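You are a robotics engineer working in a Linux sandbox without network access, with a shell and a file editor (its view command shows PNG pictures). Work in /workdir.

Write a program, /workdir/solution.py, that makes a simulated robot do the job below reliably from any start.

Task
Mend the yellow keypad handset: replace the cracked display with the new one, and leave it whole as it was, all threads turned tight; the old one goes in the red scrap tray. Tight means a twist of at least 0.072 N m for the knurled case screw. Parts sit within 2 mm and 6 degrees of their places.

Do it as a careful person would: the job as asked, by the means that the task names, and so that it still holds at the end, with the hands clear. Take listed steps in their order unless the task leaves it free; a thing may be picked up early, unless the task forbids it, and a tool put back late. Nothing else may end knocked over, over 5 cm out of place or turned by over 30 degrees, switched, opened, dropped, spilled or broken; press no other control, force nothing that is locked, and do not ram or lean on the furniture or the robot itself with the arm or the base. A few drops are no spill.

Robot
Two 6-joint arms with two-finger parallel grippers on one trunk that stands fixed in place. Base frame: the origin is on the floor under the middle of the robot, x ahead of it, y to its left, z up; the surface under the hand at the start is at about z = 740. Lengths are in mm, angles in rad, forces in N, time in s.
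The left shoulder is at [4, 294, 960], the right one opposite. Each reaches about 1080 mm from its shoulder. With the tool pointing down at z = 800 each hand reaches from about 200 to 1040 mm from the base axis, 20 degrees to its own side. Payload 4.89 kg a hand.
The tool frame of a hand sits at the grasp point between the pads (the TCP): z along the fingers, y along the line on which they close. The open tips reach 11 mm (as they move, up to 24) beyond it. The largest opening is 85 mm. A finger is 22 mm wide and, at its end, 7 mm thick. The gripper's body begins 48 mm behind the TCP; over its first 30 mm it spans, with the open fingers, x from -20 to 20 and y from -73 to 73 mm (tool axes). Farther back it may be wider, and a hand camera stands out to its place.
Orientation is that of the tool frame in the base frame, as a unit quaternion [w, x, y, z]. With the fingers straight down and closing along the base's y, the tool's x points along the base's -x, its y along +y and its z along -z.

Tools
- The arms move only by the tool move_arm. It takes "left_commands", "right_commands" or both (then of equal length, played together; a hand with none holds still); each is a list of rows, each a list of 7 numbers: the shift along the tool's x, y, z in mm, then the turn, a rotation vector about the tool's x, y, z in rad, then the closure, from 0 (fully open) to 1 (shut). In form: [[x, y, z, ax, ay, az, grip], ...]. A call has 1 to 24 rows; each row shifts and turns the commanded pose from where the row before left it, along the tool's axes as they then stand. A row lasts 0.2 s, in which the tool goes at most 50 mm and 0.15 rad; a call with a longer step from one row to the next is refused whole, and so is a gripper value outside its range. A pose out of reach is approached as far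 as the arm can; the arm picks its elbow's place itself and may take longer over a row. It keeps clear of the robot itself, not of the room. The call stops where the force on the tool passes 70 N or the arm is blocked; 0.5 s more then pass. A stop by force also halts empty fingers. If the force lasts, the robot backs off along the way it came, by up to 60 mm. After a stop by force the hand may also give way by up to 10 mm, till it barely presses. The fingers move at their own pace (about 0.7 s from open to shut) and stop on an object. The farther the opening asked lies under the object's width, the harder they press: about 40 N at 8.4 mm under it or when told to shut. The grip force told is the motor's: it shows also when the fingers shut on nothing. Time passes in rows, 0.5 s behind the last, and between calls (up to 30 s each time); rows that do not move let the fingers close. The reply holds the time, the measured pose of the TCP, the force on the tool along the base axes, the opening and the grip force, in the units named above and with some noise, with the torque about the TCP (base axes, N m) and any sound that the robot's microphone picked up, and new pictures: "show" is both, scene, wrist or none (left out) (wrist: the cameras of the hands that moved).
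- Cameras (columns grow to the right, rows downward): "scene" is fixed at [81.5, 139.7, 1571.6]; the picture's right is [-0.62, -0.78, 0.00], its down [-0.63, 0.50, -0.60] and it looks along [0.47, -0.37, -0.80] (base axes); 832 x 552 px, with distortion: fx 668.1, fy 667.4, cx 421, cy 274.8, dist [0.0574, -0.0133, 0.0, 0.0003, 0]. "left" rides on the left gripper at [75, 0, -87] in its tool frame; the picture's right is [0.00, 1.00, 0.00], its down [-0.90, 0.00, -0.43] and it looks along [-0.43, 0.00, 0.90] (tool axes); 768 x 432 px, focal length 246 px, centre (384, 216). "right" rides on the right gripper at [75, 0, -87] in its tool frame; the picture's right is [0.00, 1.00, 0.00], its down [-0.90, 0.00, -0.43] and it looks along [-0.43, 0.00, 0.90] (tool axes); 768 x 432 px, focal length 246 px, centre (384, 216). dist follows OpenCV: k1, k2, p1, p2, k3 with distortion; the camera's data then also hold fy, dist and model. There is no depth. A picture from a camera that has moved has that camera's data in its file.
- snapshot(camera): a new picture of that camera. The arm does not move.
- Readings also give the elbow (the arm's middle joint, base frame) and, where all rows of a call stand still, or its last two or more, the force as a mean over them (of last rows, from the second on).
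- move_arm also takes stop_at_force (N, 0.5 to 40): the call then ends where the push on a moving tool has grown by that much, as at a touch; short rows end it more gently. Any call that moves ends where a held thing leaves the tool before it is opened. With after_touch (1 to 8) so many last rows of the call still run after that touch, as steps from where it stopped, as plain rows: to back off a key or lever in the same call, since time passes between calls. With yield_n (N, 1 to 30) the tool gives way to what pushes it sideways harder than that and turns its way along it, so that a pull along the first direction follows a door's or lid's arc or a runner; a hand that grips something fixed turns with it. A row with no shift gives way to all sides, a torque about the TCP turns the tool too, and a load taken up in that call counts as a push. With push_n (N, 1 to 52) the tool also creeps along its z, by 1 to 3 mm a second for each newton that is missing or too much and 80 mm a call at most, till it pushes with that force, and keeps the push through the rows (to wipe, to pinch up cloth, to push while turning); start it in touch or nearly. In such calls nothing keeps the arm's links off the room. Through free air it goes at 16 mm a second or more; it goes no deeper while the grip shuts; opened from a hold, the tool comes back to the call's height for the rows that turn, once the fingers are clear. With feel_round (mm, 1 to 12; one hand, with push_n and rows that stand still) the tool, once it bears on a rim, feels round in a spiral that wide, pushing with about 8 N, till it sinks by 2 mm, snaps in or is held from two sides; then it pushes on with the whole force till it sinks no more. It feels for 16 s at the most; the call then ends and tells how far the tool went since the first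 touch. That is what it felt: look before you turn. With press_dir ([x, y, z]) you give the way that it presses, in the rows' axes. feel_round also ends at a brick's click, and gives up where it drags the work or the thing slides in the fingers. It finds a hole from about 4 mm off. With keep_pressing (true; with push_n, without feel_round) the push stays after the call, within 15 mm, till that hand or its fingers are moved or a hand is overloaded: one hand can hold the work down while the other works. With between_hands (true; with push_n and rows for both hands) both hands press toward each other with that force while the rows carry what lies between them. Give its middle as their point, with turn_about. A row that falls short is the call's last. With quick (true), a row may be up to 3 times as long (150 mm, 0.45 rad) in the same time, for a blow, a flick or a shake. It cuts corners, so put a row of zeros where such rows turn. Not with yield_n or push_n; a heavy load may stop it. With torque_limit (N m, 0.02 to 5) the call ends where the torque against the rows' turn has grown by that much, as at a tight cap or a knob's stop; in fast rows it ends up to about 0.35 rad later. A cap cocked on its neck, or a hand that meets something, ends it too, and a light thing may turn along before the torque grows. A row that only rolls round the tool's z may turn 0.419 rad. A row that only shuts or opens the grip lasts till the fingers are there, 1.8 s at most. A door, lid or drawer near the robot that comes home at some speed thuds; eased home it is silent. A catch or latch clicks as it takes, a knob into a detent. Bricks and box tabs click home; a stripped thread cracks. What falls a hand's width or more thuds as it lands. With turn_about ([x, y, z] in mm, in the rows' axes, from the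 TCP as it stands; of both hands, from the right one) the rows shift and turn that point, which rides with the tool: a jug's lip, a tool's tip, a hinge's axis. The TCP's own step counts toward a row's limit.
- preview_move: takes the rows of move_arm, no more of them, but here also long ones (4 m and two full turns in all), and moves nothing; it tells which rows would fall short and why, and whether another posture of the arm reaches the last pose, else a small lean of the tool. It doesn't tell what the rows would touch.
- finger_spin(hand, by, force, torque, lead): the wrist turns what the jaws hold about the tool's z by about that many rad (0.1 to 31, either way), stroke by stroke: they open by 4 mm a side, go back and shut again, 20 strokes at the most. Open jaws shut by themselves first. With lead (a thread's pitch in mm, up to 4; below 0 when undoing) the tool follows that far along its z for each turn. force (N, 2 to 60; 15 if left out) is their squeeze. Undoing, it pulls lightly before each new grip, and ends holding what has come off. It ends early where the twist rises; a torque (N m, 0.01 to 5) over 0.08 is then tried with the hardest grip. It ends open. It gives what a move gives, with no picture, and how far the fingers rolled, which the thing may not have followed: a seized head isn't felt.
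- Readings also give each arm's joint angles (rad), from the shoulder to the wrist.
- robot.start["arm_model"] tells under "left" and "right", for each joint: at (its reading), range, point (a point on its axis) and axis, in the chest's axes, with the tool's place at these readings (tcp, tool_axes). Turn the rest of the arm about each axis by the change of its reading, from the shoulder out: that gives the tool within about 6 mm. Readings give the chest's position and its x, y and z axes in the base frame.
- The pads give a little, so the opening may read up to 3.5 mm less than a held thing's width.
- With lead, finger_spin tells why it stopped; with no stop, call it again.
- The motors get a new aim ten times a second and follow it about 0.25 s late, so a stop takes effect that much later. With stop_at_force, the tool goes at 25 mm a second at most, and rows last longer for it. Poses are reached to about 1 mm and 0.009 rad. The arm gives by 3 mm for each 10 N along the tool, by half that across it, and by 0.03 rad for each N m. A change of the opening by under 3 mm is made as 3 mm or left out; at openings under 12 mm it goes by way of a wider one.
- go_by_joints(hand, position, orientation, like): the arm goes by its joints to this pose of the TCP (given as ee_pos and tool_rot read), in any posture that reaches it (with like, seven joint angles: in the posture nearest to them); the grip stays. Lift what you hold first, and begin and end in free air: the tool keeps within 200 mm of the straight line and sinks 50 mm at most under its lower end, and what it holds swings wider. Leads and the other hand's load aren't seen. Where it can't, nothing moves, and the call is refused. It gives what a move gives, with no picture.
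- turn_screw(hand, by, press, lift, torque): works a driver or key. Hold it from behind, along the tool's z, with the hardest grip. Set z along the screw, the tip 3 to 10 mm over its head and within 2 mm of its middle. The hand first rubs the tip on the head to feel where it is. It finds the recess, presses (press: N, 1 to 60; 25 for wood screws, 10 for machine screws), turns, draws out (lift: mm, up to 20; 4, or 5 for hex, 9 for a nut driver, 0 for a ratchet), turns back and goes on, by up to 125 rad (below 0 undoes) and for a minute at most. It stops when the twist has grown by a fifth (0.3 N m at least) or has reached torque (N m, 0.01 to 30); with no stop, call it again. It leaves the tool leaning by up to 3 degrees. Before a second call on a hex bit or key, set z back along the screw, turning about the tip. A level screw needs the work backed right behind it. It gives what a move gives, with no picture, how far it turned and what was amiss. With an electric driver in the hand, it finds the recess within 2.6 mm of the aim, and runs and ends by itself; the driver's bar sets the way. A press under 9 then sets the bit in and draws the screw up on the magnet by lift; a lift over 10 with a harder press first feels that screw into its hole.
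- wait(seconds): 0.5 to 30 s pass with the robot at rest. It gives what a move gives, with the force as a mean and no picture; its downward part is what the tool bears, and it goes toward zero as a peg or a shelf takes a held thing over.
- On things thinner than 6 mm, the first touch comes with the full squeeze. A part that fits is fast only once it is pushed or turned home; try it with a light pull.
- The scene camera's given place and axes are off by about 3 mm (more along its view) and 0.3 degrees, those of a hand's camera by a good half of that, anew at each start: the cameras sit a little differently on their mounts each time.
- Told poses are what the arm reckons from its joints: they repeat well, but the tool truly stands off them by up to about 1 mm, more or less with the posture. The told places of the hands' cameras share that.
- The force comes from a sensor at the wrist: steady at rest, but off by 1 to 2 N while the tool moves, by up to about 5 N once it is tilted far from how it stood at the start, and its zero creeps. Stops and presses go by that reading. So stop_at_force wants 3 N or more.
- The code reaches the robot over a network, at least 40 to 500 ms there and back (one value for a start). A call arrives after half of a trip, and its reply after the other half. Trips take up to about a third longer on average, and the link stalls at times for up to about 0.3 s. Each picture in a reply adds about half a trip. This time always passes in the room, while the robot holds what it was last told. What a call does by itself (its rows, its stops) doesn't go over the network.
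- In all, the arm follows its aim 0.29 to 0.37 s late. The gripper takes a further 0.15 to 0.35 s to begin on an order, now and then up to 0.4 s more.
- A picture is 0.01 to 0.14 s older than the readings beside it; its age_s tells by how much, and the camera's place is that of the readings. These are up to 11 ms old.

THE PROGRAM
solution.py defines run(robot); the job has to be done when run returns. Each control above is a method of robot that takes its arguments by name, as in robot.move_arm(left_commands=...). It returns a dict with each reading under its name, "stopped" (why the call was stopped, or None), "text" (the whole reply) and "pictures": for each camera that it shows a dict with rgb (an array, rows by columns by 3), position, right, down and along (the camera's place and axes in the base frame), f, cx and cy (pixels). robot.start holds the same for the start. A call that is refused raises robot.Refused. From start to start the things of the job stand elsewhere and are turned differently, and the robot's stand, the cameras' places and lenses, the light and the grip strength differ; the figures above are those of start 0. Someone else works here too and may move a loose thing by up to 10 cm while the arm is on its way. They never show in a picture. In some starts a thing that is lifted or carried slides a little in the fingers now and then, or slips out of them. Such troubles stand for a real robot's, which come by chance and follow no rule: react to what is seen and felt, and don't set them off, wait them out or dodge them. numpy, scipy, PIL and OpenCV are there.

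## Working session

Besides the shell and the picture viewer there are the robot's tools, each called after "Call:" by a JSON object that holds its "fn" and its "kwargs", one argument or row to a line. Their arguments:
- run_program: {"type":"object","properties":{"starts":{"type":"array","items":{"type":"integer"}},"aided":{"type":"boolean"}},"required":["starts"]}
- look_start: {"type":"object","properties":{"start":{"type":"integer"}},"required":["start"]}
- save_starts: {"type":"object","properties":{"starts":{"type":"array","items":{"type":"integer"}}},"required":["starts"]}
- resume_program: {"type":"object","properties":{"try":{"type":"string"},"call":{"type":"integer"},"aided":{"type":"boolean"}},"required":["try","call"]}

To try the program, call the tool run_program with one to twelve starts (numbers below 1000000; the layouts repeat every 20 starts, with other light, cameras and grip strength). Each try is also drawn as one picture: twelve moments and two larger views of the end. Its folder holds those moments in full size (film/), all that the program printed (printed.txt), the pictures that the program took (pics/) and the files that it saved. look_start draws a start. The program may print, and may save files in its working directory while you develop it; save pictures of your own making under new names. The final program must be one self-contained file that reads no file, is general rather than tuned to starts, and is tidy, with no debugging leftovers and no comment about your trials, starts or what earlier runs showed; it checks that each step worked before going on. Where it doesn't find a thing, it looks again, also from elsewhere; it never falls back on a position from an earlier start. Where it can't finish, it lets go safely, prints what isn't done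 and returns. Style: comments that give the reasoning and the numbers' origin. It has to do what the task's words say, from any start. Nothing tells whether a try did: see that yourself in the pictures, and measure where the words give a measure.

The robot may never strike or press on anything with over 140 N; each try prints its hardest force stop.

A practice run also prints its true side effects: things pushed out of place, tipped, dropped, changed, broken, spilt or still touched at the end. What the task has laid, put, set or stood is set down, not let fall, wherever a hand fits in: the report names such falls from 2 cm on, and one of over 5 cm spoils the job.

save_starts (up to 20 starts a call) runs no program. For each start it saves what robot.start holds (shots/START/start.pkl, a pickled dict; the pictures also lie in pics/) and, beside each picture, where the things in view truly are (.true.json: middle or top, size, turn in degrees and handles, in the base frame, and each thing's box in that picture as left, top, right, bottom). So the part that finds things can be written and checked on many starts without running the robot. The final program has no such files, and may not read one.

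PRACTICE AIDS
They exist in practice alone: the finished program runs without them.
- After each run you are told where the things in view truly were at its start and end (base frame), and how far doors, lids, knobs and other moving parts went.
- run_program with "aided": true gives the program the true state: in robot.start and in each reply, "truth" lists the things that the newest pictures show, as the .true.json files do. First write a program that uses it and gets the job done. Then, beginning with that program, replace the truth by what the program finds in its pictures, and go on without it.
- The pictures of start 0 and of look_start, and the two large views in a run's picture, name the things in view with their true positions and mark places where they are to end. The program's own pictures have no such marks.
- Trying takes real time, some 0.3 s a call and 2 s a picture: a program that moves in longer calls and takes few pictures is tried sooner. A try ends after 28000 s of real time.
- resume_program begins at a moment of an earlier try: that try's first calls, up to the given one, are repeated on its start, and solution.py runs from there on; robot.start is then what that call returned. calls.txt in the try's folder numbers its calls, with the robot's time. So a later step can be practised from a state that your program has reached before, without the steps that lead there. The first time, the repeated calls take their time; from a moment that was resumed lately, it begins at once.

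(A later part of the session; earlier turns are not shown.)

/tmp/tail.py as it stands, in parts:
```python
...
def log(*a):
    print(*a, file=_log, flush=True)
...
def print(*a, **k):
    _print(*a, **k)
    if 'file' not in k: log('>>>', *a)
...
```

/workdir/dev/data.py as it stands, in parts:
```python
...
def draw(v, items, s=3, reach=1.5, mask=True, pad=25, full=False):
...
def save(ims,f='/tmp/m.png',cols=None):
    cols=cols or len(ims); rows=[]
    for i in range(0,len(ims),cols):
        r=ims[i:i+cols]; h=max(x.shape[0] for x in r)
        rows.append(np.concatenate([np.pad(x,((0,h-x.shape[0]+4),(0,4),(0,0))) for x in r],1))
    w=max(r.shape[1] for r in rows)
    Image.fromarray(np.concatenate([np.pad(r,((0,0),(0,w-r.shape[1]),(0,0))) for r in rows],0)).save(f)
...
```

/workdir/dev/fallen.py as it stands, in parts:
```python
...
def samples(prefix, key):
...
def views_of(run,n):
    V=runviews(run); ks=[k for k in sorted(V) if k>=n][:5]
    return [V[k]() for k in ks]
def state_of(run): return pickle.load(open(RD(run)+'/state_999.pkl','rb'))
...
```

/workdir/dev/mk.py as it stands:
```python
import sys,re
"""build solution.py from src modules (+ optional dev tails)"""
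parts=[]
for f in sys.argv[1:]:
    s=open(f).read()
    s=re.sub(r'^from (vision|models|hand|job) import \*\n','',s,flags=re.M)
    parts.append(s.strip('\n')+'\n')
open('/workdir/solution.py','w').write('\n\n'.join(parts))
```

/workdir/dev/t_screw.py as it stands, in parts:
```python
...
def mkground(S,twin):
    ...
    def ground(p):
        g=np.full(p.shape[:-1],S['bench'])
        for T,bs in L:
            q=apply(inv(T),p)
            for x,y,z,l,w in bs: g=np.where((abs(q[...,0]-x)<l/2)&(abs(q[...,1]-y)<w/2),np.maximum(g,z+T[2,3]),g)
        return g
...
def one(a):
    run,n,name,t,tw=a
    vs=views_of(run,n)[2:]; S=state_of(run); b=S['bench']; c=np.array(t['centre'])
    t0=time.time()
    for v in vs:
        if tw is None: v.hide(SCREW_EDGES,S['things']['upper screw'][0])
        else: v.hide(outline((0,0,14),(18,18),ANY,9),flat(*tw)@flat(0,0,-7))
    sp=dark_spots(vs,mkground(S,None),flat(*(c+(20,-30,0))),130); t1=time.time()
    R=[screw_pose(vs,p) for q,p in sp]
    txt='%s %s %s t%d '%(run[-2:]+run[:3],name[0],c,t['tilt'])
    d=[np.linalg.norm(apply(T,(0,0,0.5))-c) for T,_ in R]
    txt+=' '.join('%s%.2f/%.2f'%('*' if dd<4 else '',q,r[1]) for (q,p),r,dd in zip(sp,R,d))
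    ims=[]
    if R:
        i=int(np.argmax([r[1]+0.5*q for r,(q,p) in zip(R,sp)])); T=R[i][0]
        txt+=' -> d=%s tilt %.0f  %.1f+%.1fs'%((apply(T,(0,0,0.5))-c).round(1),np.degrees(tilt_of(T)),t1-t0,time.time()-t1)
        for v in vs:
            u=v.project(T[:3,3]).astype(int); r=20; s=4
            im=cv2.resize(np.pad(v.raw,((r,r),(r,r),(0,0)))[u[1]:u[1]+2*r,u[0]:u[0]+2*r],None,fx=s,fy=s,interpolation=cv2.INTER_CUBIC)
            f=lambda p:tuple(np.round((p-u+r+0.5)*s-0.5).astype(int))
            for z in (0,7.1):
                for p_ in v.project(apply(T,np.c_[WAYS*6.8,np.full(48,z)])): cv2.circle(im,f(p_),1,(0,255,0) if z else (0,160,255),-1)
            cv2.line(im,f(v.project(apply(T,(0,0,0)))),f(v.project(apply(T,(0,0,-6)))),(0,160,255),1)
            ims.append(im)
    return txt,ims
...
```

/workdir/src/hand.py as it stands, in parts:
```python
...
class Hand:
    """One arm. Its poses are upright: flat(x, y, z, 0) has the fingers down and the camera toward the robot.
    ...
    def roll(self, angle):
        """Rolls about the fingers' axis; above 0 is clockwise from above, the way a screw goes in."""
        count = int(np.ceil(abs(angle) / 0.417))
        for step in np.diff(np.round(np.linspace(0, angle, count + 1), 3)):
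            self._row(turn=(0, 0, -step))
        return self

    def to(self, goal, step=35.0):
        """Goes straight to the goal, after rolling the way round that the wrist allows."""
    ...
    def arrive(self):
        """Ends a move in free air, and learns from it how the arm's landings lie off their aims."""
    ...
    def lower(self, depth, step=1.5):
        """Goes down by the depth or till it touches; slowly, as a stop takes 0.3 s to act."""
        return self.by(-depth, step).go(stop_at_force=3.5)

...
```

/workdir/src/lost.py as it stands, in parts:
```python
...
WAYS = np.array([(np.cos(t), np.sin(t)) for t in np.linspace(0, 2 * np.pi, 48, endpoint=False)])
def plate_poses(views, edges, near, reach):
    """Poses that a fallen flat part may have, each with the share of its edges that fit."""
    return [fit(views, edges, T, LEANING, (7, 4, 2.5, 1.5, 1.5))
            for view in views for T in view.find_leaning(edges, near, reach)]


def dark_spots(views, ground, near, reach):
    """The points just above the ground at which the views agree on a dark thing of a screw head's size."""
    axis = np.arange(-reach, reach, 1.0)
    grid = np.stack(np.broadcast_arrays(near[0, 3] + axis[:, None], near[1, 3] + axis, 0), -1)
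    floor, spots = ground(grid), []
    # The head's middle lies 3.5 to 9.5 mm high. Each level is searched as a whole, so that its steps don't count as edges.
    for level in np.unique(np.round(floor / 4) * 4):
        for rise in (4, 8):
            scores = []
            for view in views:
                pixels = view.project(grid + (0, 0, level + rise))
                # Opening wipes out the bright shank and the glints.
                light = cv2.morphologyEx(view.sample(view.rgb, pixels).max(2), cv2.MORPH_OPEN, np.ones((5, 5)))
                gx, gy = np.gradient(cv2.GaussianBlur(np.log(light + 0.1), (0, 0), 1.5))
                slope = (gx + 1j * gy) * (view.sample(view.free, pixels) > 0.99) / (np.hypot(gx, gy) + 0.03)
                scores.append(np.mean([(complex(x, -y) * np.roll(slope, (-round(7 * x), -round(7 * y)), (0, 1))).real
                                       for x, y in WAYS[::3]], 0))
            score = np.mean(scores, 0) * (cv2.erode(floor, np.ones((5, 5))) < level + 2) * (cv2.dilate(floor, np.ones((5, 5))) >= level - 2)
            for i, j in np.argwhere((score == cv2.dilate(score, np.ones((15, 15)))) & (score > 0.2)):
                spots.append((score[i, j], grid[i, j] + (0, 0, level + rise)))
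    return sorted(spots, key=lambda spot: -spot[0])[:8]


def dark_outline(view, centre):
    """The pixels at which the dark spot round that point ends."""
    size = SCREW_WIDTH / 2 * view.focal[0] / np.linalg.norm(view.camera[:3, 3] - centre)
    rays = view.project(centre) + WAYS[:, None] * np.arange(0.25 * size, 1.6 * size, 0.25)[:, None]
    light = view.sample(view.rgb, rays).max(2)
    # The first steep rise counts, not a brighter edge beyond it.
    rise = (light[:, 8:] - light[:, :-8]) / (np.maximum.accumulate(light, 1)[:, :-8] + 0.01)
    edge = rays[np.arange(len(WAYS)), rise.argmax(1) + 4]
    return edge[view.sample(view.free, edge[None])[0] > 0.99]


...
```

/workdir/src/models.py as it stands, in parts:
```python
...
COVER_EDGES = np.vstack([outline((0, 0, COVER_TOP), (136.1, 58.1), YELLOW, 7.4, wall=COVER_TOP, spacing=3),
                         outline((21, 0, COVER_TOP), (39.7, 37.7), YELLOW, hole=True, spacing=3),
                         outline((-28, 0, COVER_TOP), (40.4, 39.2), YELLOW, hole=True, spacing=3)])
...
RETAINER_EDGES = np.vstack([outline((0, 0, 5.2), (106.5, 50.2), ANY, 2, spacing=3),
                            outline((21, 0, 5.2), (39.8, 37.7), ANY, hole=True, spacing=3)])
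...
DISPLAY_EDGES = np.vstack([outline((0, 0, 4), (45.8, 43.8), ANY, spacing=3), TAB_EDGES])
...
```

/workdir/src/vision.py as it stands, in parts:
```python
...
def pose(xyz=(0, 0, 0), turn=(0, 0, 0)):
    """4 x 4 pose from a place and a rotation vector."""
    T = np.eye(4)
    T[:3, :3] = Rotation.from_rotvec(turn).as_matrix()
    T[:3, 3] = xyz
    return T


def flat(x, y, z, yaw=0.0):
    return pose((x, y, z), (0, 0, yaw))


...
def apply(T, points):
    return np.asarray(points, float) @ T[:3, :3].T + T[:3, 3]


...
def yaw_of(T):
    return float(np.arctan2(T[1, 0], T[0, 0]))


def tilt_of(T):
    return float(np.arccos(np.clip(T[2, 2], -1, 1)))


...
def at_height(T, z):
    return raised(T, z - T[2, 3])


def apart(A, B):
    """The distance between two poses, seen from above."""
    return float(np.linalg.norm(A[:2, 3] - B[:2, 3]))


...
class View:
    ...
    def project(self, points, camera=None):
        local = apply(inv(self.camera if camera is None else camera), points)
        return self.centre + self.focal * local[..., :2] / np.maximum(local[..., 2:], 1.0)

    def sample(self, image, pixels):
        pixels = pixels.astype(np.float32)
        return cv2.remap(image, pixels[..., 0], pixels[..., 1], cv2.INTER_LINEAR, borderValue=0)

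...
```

```bash
cd /workdir; python - <<'EOF'
s=open('src/lost.py').read()
a=s.index('def dark_spots'); b=s.index('def dark_outline')
s=s[:a]+'''def dark_spots(views, ground, near, reach):
    """Points just above the ground at which the views agree on a dark spot of a screw head's size, with scores."""
    axis = np.arange(-reach, reach, 1.0)
    grid = np.stack(np.broadcast_arrays(near[0, 3] + axis[:, None], near[1, 3] + axis, 0), -1)
    floor, spots = ground(grid), []
    # The head's middle lies 3.5 to 9.5 mm above what bears it.
    for z in np.arange(floor.min() + 4, floor.max() + 10, 4):
        slope = 0
        for view in views:
            pixels = view.project(grid + (0, 0, z))
            # Opening wipes out the bright shank and the glints.
            light = cv2.morphologyEx(view.sample(view.rgb, pixels).max(2), cv2.MORPH_OPEN, np.ones((5, 5)))
            gx, gy = np.gradient(cv2.GaussianBlur(np.log(light + 0.1), (0, 0), 1.5))
            slope = slope + (gx + 1j * gy) * (view.sample(view.free, pixels) > 0.99) / (np.hypot(gx, gy) + 0.03)
        score = np.mean([(complex(x, -y) * np.roll(slope, (-round(7 * x), -round(7 * y)), (0, 1))).real
                         for x, y in WAYS[::3]], 0) * (np.abs(floor + 6.5 - z) < 5) / len(views)
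        peaks = np.argwhere((score == cv2.dilate(score, np.ones((15, 15)))) & (score > 0.3))
        spots += [(grid[i, j] + (0, 0, z), score[i, j]) for i, j in peaks]
    return sorted(spots, key=lambda spot: -spot[1])[:10]


'''+s[b:]
open('src/lost.py','w').write(s)
s=open('dev/t_screw.py').read()
s=s.replace("sp=dark_spots(vs,mkground(S,None),flat(*(c+(20,-30,0))),130); t1","sp=[(q,p) for p,q in dark_spots(vs,mkground(S,None),flat(*(c+(20,-30,0))),130)]; t1")
s=s.replace("for (q,p),r,dd in zip(sp,R,d))","for (q,p),r,dd in list(zip(sp,R,d))[:5])")
open('dev/t_screw.py','w').write(s)
EOF
cat > dev/t_lean.py <<'EOF'
from fallen import *
from lost import *
import time
from multiprocessing import Pool
E={'cover':COVER_EDGES,'retainer':RETAINER_EDGES,'cracked display':DISPLAY_EDGES,'new display':DISPLAY_EDGES}
HZ={'cover':5.75,'retainer':2.9,'cracked display':2,'new display':2}
def one(a):
    run,n,name,t=a
    vs=views_of(run,n)[2:]; S=state_of(run); b=S['bench']; c=np.array(t['centre']); e=E[name]
    t0=time.time()
    R=plate_poses(vs,e,flat(c[0]+10,c[1]-35,b,0),130)
    i=int(np.argmax([q for _,q in R])); T,q=R[i]
    d=apply(T,(0,0,HZ[name]))-c
    other=max([qq for TT,qq in R if apart(TT,T)>15]+[0])
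    out='[#%d q=%.2f other %.2f d=%s tilt %.0f yaw %.0f %.1fs]'%(i,q,other,d.round(1),np.degrees(tilt_of(T)),np.degrees(yaw_of(T)),time.time()-t0)
    ims=[draw(v,[(e,T)],s=2,pad=15)[:330,:330] for v in vs]
    return '%s %s tilt %d yaw %d '%(run[-2:],name[:8],t['tilt'],t['yaw']+90)+out,ims
if __name__=='__main__':
    A=[s for pre in ('051','052') for key in sys.argv[1:] for s in samples(pre,key)]
    ims=[]
    for txt,im in Pool(2).map(one,A): print(txt); ims+=im
    save(ims,cols=9)
EOF
cd dev; OMP_NUM_THREADS=1 python t_screw.py 051 052 2>&1 | cut -c1-170;  OMP_NUM_THREADS=1 python t_lean.py cover retainer display
```

```text
62051 l [ 599. -350.  747.] t180 0.53/0.60 0.51/0.44 0.45/0.21 0.44/0.20 0.39/0.32 -> d=[-43.9  89.5   0.3] tilt 91  0.2+0.7s
62051 u [ 555. -261.  747.] t90 *0.80/0.81 *0.77/0.81 0.56/0.39 0.55/0.37 0.54/0.33 -> d=[0.2 0.3 0.1] tilt 90  0.2+0.7s
63051 l [ 565. -310.  747.] t180 *0.75/0.71 *0.60/0.71 0.50/0.31 0.45/0.43 0.43/0.33 -> d=[-0.3 -0.4 -0.2] tilt 176  0.2+0.7s
65051 u [ 630. -291.  745.] t48 *0.78/0.76 *0.77/0.76 0.49/0.56 0.48/0.54 0.45/0.38 -> d=[-0.3 -0.3  0.7] tilt 52  0.2+0.7s
66051 l [ 539. -445.  759.] t0 *0.74/0.75 *0.64/0.75 0.43/0.29 0.43/0.25 0.40/0.32 -> d=[ 0.8  0.2 -0.8] tilt 5  0.1+0.7s
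66051 u [ 636. -364.  747.] t11 *0.62/0.74 0.61/0.31 0.58/0.43 0.55/0.71 0.52/0.46 -> d=[ 0.4 -1.1  0.3] tilt 25  0.2+0.7s
69051 u [ 652. -299.  747.] t90 *0.75/0.79 *0.73/0.79 0.50/0.41 0.49/0.44 0.47/0.47 -> d=[-0.2  0.2 -0.3] tilt 91  0.2+0.7s
70051 u [ 608. -339.  747.] t90 *0.78/0.76 *0.75/0.76 0.46/0.44 0.46/0.37 0.45/0.45 -> d=[-0.6  0.4 -0.4] tilt 91  0.2+0.7s
71051 u [ 566. -331.  747.] t0 *0.52/0.75 *0.52/0.75 0.47/0.42 0.47/0.33 0.40/0.41 -> d=[ 0.5 -0.  -0.8] tilt 4  0.2+0.6s
60052 l [ 445. -326.  757.] t48 *0.80/0.62 *0.75/0.64 0.52/0.29 0.41/0.24 0.40/0.47 -> d=[0.5 0.2 1.7] tilt 48  0.2+0.6s
60052 u [ 479. -303.  747.] t0 *0.69/0.74 *0.65/0.73 0.46/0.23 0.44/0.35 0.42/0.31 -> d=[ 1.8 -0.1  0.6] tilt 7  0.2+0.7s
61052 l [ 630. -328.  747.] t90 *0.77/0.82 *0.75/0.82 0.54/0.22 0.49/0.30 0.42/0.42 -> d=[-0.1 -0.2  0.1] tilt 90  0.2+0.7s
61052 u [ 735. -365.  747.] t180 *0.56/0.51 0.52/0.42 *0.51/0.52 0.49/0.32 0.46/0.39 -> d=[-0.   0.1  0.7] tilt 174  0.2+0.7s
62052 l [ 557. -334.  747.] t90 *0.79/0.77 *0.77/0.77 0.46/0.41 0.45/0.45 0.44/0.36 -> d=[ 0.4 -0.3 -0.1] tilt 90  0.2+0.6s
62052 u [ 669. -321.  747.] t0 *0.57/0.78 *0.55/0.78 0.55/0.45 0.53/0.40 0.50/0.45 -> d=[ 0.6 -0.1 -0.3] tilt 1  0.2+0.7s
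63052 l [ 563. -299.  747.] t90 *0.79/0.73 *0.77/0.73 0.50/0.32 0.43/0.29 0.41/0.34 -> d=[-0.6 -0.3 -0.9] tilt 94  0.2+0.7s
63052 u [ 673. -210.  774.] t107 0.63/0.38 0.60/0.39 0.52/0.38 0.50/0.40 0.45/0.31 -> d=[ -3.8 -15.8  -3.4] tilt 76  0.2+0.7s
66052 l [ 544. -444.  759.] t90 *0.74/0.73 *0.70/0.75 0.41/0.23 0.41/0.34 0.39/0.31 -> d=[ 0.6  0.3 -0.1] tilt 91  0.1+0.7s
66052 u [ 629. -397.  747.] t90 *0.77/0.72 *0.73/0.73 0.47/0.40 0.46/0.53 0.45/0.32 -> d=[0.3 0.5 0.2] tilt 90  0.2+0.7s
67052 l [ 726. -315.  747.] t90 *0.70/0.64 *0.65/0.63 0.58/0.42 0.56/0.34 0.52/0.51 -> d=[-0.6 -0.3 -0.4] tilt 91  0.2+0.7s
67052 u [ 615. -316.  747.] t90 *0.79/0.78 *0.76/0.78 0.50/0.28 0.47/0.41 0.45/0.46 -> d=[-0.7 -0.8 -0.9] tilt 90  0.2+0.7s
68052 l [ 652. -339.  747.] t90 *0.68/0.63 *0.66/0.64 0.47/0.43 0.46/0.46 0.42/0.38 -> d=[ 0.7 -0.4 -0.2] tilt 85  0.1+0.7s
68052 u [ 583. -315.  747.] t90 *0.71/0.65 *0.60/0.66 0.44/0.42 0.43/0.20 0.42/0.48 -> d=[ 0.5 -0.1 -0.1] tilt 90  0.2+0.7s
69052 l [ 543. -351.  759.] t90 *0.73/0.78 *0.71/0.78 0.41/0.30 0.39/0.30 0.38/0.39 -> d=[-0.3  0.2 -0.6] tilt 91  0.1+0.7s
69052 u [ 667. -235.  780.] t180 0.57/0.39 *0.56/0.62 0.55/0.53 0.54/0.38 0.53/0.38 -> d=[-0.3 -0.6  0.3] tilt 178  0.2+0.7s
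70052 l [ 572. -281.  780.] t90 *0.79/0.63 *0.69/0.66 0.55/0.36 0.47/0.35 0.46/0.48 -> d=[-0.1  0.5 -0.8] tilt 87  0.2+0.7s
71052 l [ 573. -215.  780.] t0 *0.69/0.69 *0.59/0.65 0.58/0.36 0.57/0.38 0.46/0.45 -> d=[ 0.2  0.6 -0.2] tilt 18  0.2+0.7s
71052 u [ 571. -310.  747.] t0 *0.69/0.83 *0.63/0.81 0.47/0.32 0.42/0.31 0.42/0.31 -> d=[ 0.5  0.  -0.4] tilt 2  0.2+0.7s
62 cover tilt 37 yaw 1 [#23 q=0.98 other 0.16 d=[-0.  -0.1  0.5] tilt 38 yaw 1 2.9s]
67 cover tilt 0 yaw 2 [#1 q=0.97 other 0.00 d=[-0.6 -1.1 -1.6] tilt 0 yaw 2 2.9s]
68 cover tilt 0 yaw -1 [#20 q=0.94 other 0.00 d=[0.7 0.3 0.1] tilt 0 yaw -1 3.0s]
69 cover tilt 5 yaw 2 [#9 q=0.99 other 0.00 d=[-0.3 -0.6  0. ] tilt 5 yaw 2 3.0s]
71 cover tilt 4 yaw 0 [#0 q=0.98 other 0.00 d=[ 0.1 -0.   0.2] tilt 4 yaw 0 2.9s]
65 retainer tilt 2 yaw -28 [#14 q=0.84 other 0.00 d=[-0.4 -0.6  0.2] tilt 2 yaw -28 2.3s]
66 retainer tilt 26 yaw 0 [#18 q=0.89 other 0.34 d=[0.5 0.3 0.2] tilt 26 yaw 0 2.3s]
66 cracked  tilt 0 yaw -2 [#32 q=0.90 other 0.30 d=[ 0.3 -0.2  0.6] tilt 1 yaw -2 1.4s]
60 cover tilt 2 yaw 11 [#12 q=0.95 other 0.00 d=[1.  0.6 1.8] tilt 2 yaw 11 3.0s]
61 cover tilt 9 yaw -1 [#0 q=0.87 other 0.00 d=[ 0.2 -0.3 -0. ] tilt 9 yaw -1 3.0s]
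62 cover tilt 11 yaw -5 [#6 q=0.92 other 0.00 d=[0.3 0.1 0.4] tilt 11 yaw -5 2.9s]
63 cover tilt 11 yaw 3 [#0 q=0.92 other 0.00 d=[0.4 0.  0. ] tilt 11 yaw 4 2.9s]
66 cover tilt 9 yaw -2 [#0 q=0.90 other 0.00 d=[ 0.4 -0.6 -0.1] tilt 9 yaw -2 2.8s]
67 cover tilt 20 yaw 8 [#1 q=0.91 other 0.00 d=[-0.3 -0.9 -0.6] tilt 20 yaw 8 2.9s]
68 cover tilt 0 yaw 1 [#0 q=0.94 other 0.00 d=[-0.   0.3 -0.2] tilt 0 yaw 1 3.1s]
69 cover tilt 8 yaw -2 [#2 q=0.92 other 0.00 d=[-0.4 -0.1 -0.3] tilt 8 yaw -2 2.9s]
71 cover tilt 10 yaw -2 [#3 q=0.92 other 0.00 d=[ 0.6 -0.3  0.2] tilt 10 yaw -3 2.8s]
60 retainer tilt 26 yaw 0 [#6 q=0.87 other 0.41 d=[ 1.1 -0.6  0.9] tilt 26 yaw 0 2.2s]
61 retainer tilt 12 yaw 0 [#30 q=0.98 other 0.43 d=[ 0.2 -0.2  0.5] tilt 12 yaw -0 2.3s]
62 retainer tilt 24 yaw 0 [#0 q=0.90 other 0.49 d=[-0.2 -0.3  0.2] tilt 25 yaw -0 2.4s]
63 retainer tilt 11 yaw 0 [#7 q=0.99 other 0.42 d=[ 0.2  0.3 -1.1] tilt 11 yaw -0 2.4s]
66 retainer tilt 3 yaw 1 [#18 q=0.97 other 0.30 d=[ 0.3  0.3 -0.1] tilt 3 yaw 1 2.3s]
67 retainer tilt 15 yaw 10 [#1 q=0.90 other 0.54 d=[-0.5 -0.7 -0.5] tilt 15 yaw 10 2.2s]
68 retainer tilt 11 yaw -5 [#0 q=0.96 other 0.52 d=[ 0.5  0.3 -0.5] tilt 11 yaw -5 2.1s]
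69 retainer tilt 4 yaw -2 [#2 q=0.96 other 0.44 d=[ 0.2 -0.  -0.8] tilt 4 yaw -2 2.9s]
71 retainer tilt 5 yaw -1 [#3 q=0.97 other 0.00 d=[ 0.2 -0.2  0.4] tilt 5 yaw -1 2.3s]
60 cracked  tilt 2 yaw 0 [#12 q=0.83 other 0.51 d=[ 0.8 -0.1  1.4] tilt 3 yaw -0 1.4s]
60 new disp tilt 17 yaw -2 [#4 q=0.96 other 0.50 d=[0.9 0.2 1.3] tilt 17 yaw -2 1.3s]
61 cracked  tilt 2 yaw -3 [#33 q=0.87 other 0.47 d=[0.1 0.1 0.8] tilt 3 yaw -3 1.3s]
62 cracked  tilt 11 yaw -1 [#14 q=0.89 other 0.44 d=[-0.2 -0.6  0.4] tilt 12 yaw -1 1.3s]
62 new disp tilt 9 yaw 13 [#0 q=0.86 other 0.52 d=[ 0.6 -0.4  0.3] tilt 9 yaw 12 1.5s]
63 cracked  tilt 12 yaw -7 [#24 q=0.87 other 0.50 d=[ 0.2  0.5 -0.2] tilt 13 yaw -7 1.8s]
63 new disp tilt 12 yaw -11 [#19 q=0.94 other 0.42 d=[-0.1  0.3  0. ] tilt 13 yaw -10 1.9s]
67 cracked  tilt 17 yaw 1 [#22 q=0.87 other 0.43 d=[-0.5 -0.3 -1. ] tilt 17 yaw -0 1.9s]
67 new disp tilt 18 yaw -2 [#8 q=0.89 other 0.53 d=[-1.  -0.2 -1.2] tilt 18 yaw -2 1.8s]
68 cracked  tilt 21 yaw -25 [#1 q=0.79 other 0.62 d=[ 0.1 -0.3  0.7] tilt 22 yaw -22 1.8s]
68 new disp tilt 8 yaw 1 [#4 q=0.52 other 0.43 d=[111.2  11.4  11.2] tilt 5 yaw 2 1.8s]
```

```bash
cd /workdir; cat > dev/x_prev.py <<'EOF'
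def run(robot):
    Hand(robot, 'left').to(flat(450, 300, 1060)).arrive()
    h = Hand(robot, 'right')
    for x, y in ((435, -360), (635, -460), (435, -460), (635, -360), (780, -330), (500, -120)):
        h.to(flat(x, y, 900)).arrive()
        out = []
        for yaw in (0, 45, 90, 135, -45, -90, -135):
            res = ''
            for pitch in (-35, 35, 50, 60):
                g = Hand(robot, 'right'); g.aim = h.aim.copy(); g.wrist = h.wrist; g.closure = h.closure
                G = flat(x, y, 775, np.radians(yaw)) @ pose(turn=(0, np.radians(pitch), 0))
                g.to(at_height(G, 900)).to(G, 100)
                r = robot.preview_move(right_commands=g.rows)
                t = r['text']
                if not out and not res: print(t)
                bad = 'short' in t and 'no row' not in t.lower()
                res += ' %d:%s' % (pitch, t.replace('\n', ' ')[:90] if 'all' not in t[:40].lower() else 'ok')
            out.append('%d ->%s' % (yaw, res))
        print(x, y, h.wrist); print('\n'.join(out))
EOF
python dev/mk.py src/vision.py src/models.py src/hand.py dev/x_prev.py
```

```text
(no output)
```

Call:
{"fn": "run_program", "kwargs": {
  "starts": [60]
}}

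```text
start 60: the program crashed; ended at 12 s after 31 calls; force stops 0; side effects: none; picture: runs/053_start60/film.png
truly, at the start (base frame, mm): new display middle [428.0, -62.0, 754.0], turned -87.0 degrees; display retainer middle [535.0, -210.0, 765.0], turned -90.0 degrees; keypad middle [507.0, -210.0, 771.0], turned -90.0 degrees; yellow front cover middle [535.0, -210.0, 768.0], turned -90.0 degrees; knurled case screw middle [474.0, -210.0, 774.0], turned -90.0 degrees; knurled case screw middle [596.0, -210.0, 774.0], turned -90.0 degrees; cracked display middle [555.0, -210.0, 764.0], turned -90.0 degrees; red scrap tray top [575.0, -390.0, 744.0], turned -90.0 degrees; module bracket middle [590.0, 159.0, 754.0], turned -90.0 degrees; spares board middle [524.0, 3.0, 749.0], turned -87.0 degrees; zoom camera middle [470.0, 159.0, 754.0], turned -90.0 degrees; lens ring middle [525.0, 211.0, 754.0], turned -90.0 degrees; camera bezel middle [590.0, 237.0, 754.0], turned -90.0 degrees; wide camera middle [470.0, 211.0, 754.0], turned -90.0 degrees; processor shield middle [415.0, 159.0, 754.0], turned -90.0 degrees; module parts board middle [510.0, 237.0, 748.0], turned -90.0 degrees
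truly, at the end (base frame, mm): new display middle [428.0, -62.0, 754.0], turned -87.0 degrees; display retainer middle [535.0, -210.0, 765.0], turned -90.0 degrees; keypad middle [507.0, -210.0, 771.0], turned -90.0 degrees; yellow front cover middle [535.0, -210.0, 768.0], turned -90.0 degrees; knurled case screw middle [474.0, -210.0, 774.0], turned -90.0 degrees; knurled case screw middle [596.0, -210.0, 774.0], turned -90.0 degrees; cracked display middle [555.0, -210.0, 764.0], turned -90.0 degrees; red scrap tray top [575.0, -390.0, 744.0], turned -90.0 degrees; red scrap tray middle [575.0, -390.0, 751.0], turned -90.0 degrees; screw block middle [435.0, -360.0, 746.0], turned -90.0 degrees; handset body middle [535.0, -210.0, 762.0], turned -90.0 degrees; radio shield middle [470.0, 315.0, 754.0], turned -90.0 degrees; speaker module middle [415.0, 315.0, 755.0], turned -90.0 degrees; sim holder middle [470.0, 263.0, 754.0], turned -90.0 degrees; charging port module middle [415.0, 263.0, 755.0], turned -90.0 degrees; earpiece module middle [525.0, 315.0, 754.0], turned -90.0 degrees
right hand would fall short: row 7, 8 (row 7: the arm would meet the robot's body; short by 62.0 mm and 0.017 rad; no clear posture reaches the last pose from here; it does with the tool turned by [-0.209, 0.0, -0.157] rad about the base axes)
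435 -360 -0.201
0 -> -35:ok 35:every row is in reach 50:every row is in reach 60:every row is in reach
45 -> -35:ok 35:every row is in reach 50:every row is in reach 60:every row is in reach
90 -> -35:every row is in reach 35:every row is in reach 50:every row is in reach 60:every row is in reach
135 -> -35:every row is in reach 35:every row is in reach 50:every row is in reach 60:every row is in reach
-45 -> -35:every row is in reach 35:every row is in reach 50:every row is in reach 60:every row is in reach
-90 -> -35:every row is in reach 35:every row is in reach 50:every row is in reach 60:every row is in reach
-135 -> -35:every row is in reach 35:ok 50:ok 60:ok
Traceback (most recent call last):
  File "solution.py", line 548, in run
    h.to(flat(x, y, 900)).arrive()
    ~~~~~~~~~~~~~~~~~~~~~~~~~~~~^^
  File "solution.py", line 510, in arrive
    self.rest().go()
    ~~~~~~~~~~~~~~^^
  File "solution.py", line 504, in go
    raise (Mishap if not why or 'left the tool' in why else Unfinished)(why or 'a pose is out of reach')
<run_path>.Unfinished: stopped in row 7 (right hand): the arm was blocked; the commanded pose is now the measured one
```

```bash
cd /workdir; ls; ls dev; wc -l src/*.py; cat dev/mk.py dev/mkdev.py dev/tail.py
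```

```text
debug.txt
dev
pics
runs
shots
solution.py
src
src_bak_019
src_bak_025
src_bak_034
src_bak_047
src_bak_052
start0
around.sh
b1.py
b2.py
b3.py
b4.py
b5.py
base.py
bundle.py
data.py
e1.py
e2.py
e3.py
e4.py
e5.py
e6.py
e7.py
e8.py
fallen.py
mk.py
mkdev.py
mkx.py
mont.py
mount0.npy
mount9.npy
show.sh
t1.py
t_clip.py
t_lean.py
t_screw.py
tail.py
vis.py
x1.py
x_bias.py
x_check.py
x_drops.py
x_lean.py
x_prev.py
x_reach.py
x_rel.py
x_rework.py
x_tight.py
xh.py
  136 src/hand.py
  641 src/job.py
   84 src/lost.py
   53 src/models.py
  352 src/vision.py
 1266 total
import sys,re
"""build solution.py from src modules (+ optional dev tails)"""
parts=[]
for f in sys.argv[1:]:
    s=open(f).read()
    s=re.sub(r'^from (vision|models|hand|job) import \*\n','',s,flags=re.M)
    parts.append(s.strip('\n')+'\n')
open('/workdir/solution.py','w').write('\n\n'.join(parts))
"""python dev/mkdev.py [run call [laststep]] [extra.py]"""
import sys,subprocess,glob,pickle
a=sys.argv[1:]; extra=[x for x in a if x.endswith('.py')]; a=[x for x in a if not x.endswith('.py')]
t=open('/workdir/dev/tail.py').read()
if a:
    f=glob.glob(f'/workdir/runs/{a[0]}/**/state_{a[1]}.pkl',recursive=True)[0]
    t=t.replace('RESUME = None',f'RESUME = ({a[0]!r}, {a[1]}, {a[2] if len(a)>2 else None})\nSTATE = {open(f,"rb").read()!r}')
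open('/tmp/tail.py','w').write(t)
subprocess.run(['python','dev/mk.py','src/vision.py','src/models.py','src/hand.py','src/job.py','/tmp/tail.py',*extra],cwd='/workdir')
# ---- development logging
import pickle, time, traceback, inspect
np.set_printoptions(suppress=True, precision=2, linewidth=220)
RESUME = None
_log = open('debug.txt', 'w')
def log(*a):
    print(*a, file=_log, flush=True)
def p6(T):
    t = twist(T); return '[%.2f %.2f %.2f | %.0f %.0f %.0f]' % (*t[:3], *(t[3:] * 1000))
def who():
    return '<'.join(f.function for f in inspect.stack(0)[2:7] if f.function not in ('go', '_go', '_fit', 'wrapped', 'call', 'run', '<module>', '_run', 'arrive', '_look'))
class Spy:
    def __init__(s, robot):
        s.robot, s.start, s.Refused, s.n = robot, robot.start, robot.Refused, (RESUME[1] if RESUME else 0)
    def move_arm(s, **k):
        r = s.robot.move_arm(**k); s.n += 1
        notes = [l for l in r['text'].split('\n') if l and not l.startswith(('left_', 'right_', 'chest', 'time_s', 'right joints', 'left joints'))]
        side = 'right' if 'right_commands' in k else 'left'
        w, x, y, z = r[side + '_tool_rot']; T = pose(r[side + '_ee_pos'], Rotation.from_quat([x, y, z, w]).as_rotvec()) @ FLIP
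        log(f"#{s.n} t={r['time_s']} {who()} n={len(k[side + '_commands'])} {p6(T)} F={r.get(side + '_mean force', r[side + '_force'])} Tz={r[side + '_ft_torque'][2]} w={r[side + '_width']} ff={r[side + '_finger_force']} q7={r[side + '_joint angles'][6]} {[n[:110] for n in notes] or ''}")
        return r
    def snapshot(s, **k):
        r = s.robot.snapshot(**k); s.n += 1
        log(f"#{s.n} PIC {who()}")
        if r.get('truth'):
            log('      truth:', '; '.join(f"{t['name'][-12:]} {t['centre'][0]:.0f},{t['centre'][1]:.0f},{(t.get('foot_top_z') or [0])[0]:.0f} y{t['yaw'] + 90:.0f} t{t.get('tilt')}" for t in r['truth'] if 'centre' in t and any(n in t['name'] for n in ('display', 'cover', 'screw', 'keypad', 'earpiece', 'body', 'tray', 'spares'))))
        return r
_names = {len(v): k for k, v in list(globals().items()) if k.endswith('_EDGES')}
_fit0 = View.fit
def _fit(s, edges, T, spread, *a, **k):
    R, q = _fit0(s, edges, T, spread, *a, **k)
    log(f"      fit {_names.get(len(edges), len(edges))} {[n for n in ('LEVEL', 'SEATED', 'LOOSE', 'IN_PADS', 'UPRIGHT') if globals()[n] is spread]} {p6(R)} q={q:.2f} d={p6(inv(T) @ R)}")
    return R, q
View.fit = _fit
_cal0 = calibrate
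def calibrate(*a):
    m, T, q = _cal0(*a); log('      calibrate mount', p6(m), 'at', p6(T), 'q=%.2f' % q); return m, T, q
_print = print
def print(*a, **k):
    _print(*a, **k)
    if 'file' not in k: log('>>>', *a)
_steps0 = Job.steps
def _state(job):
    things = {t.name: t for t in [*vars(job).values(), *job.screws] if isinstance(t, Thing)}
    return things
def _steps(job):
    out = []
    for i, (name, f) in enumerate(_steps0(job)):
        def wrapped(f=f, i=i):
            h = job.hand
            if h.rows: h.go()
            st = dict(step=i, bench=job.bench, mount=h.mount, aim=h.aim, closure=h.closure, things={n: (t.at, t.edges) for n, t in _state(job).items()})
            pickle.dump(st, open(f'state_{job.robot.n}.pkl', 'wb')); log(f'==== step {i} at call {job.robot.n}')
            f()
        out.append((name, wrapped))
    if RESUME:
        st = pickle.loads(STATE); h = job.hand
        job.bench, h.mount, h.aim, h.closure = st['bench'], st['mount'], st['aim'], st['closure']
        if h.mount is not None and np.linalg.norm(h.mount[:3, 3]) < 20:
            h.mount = pose(Rotation.from_rotvec((-0.3487, -0.3485, 1.5423)).as_matrix().T @ np.array([75, 0, -88.0])) @ h.mount
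        for n, t in _state(job).items():
            t.at = st['things'][n][0]
        if job.new.at is None and job.board.at is not None: job.new.at = job.board.at @ job.new.stand
        job.handset.period = np.pi
        job.handset.edges = {1: COVER_EDGES, 2: COVER_EDGES, 3: COVER_EDGES, 4: BODY_EDGES, 5: BODY_EDGES, 6: BODY_EDGES, 7: SHELL_EDGES, 8: COVER_EDGES}.get(st['step'], job.handset.edges)
        out = out[st['step']:RESUME[2]]
    return out
Job.steps = _steps
_run = run
def run(robot):
    try: _run(Spy(robot))
    except Exception: log(traceback.format_exc()); raise
```

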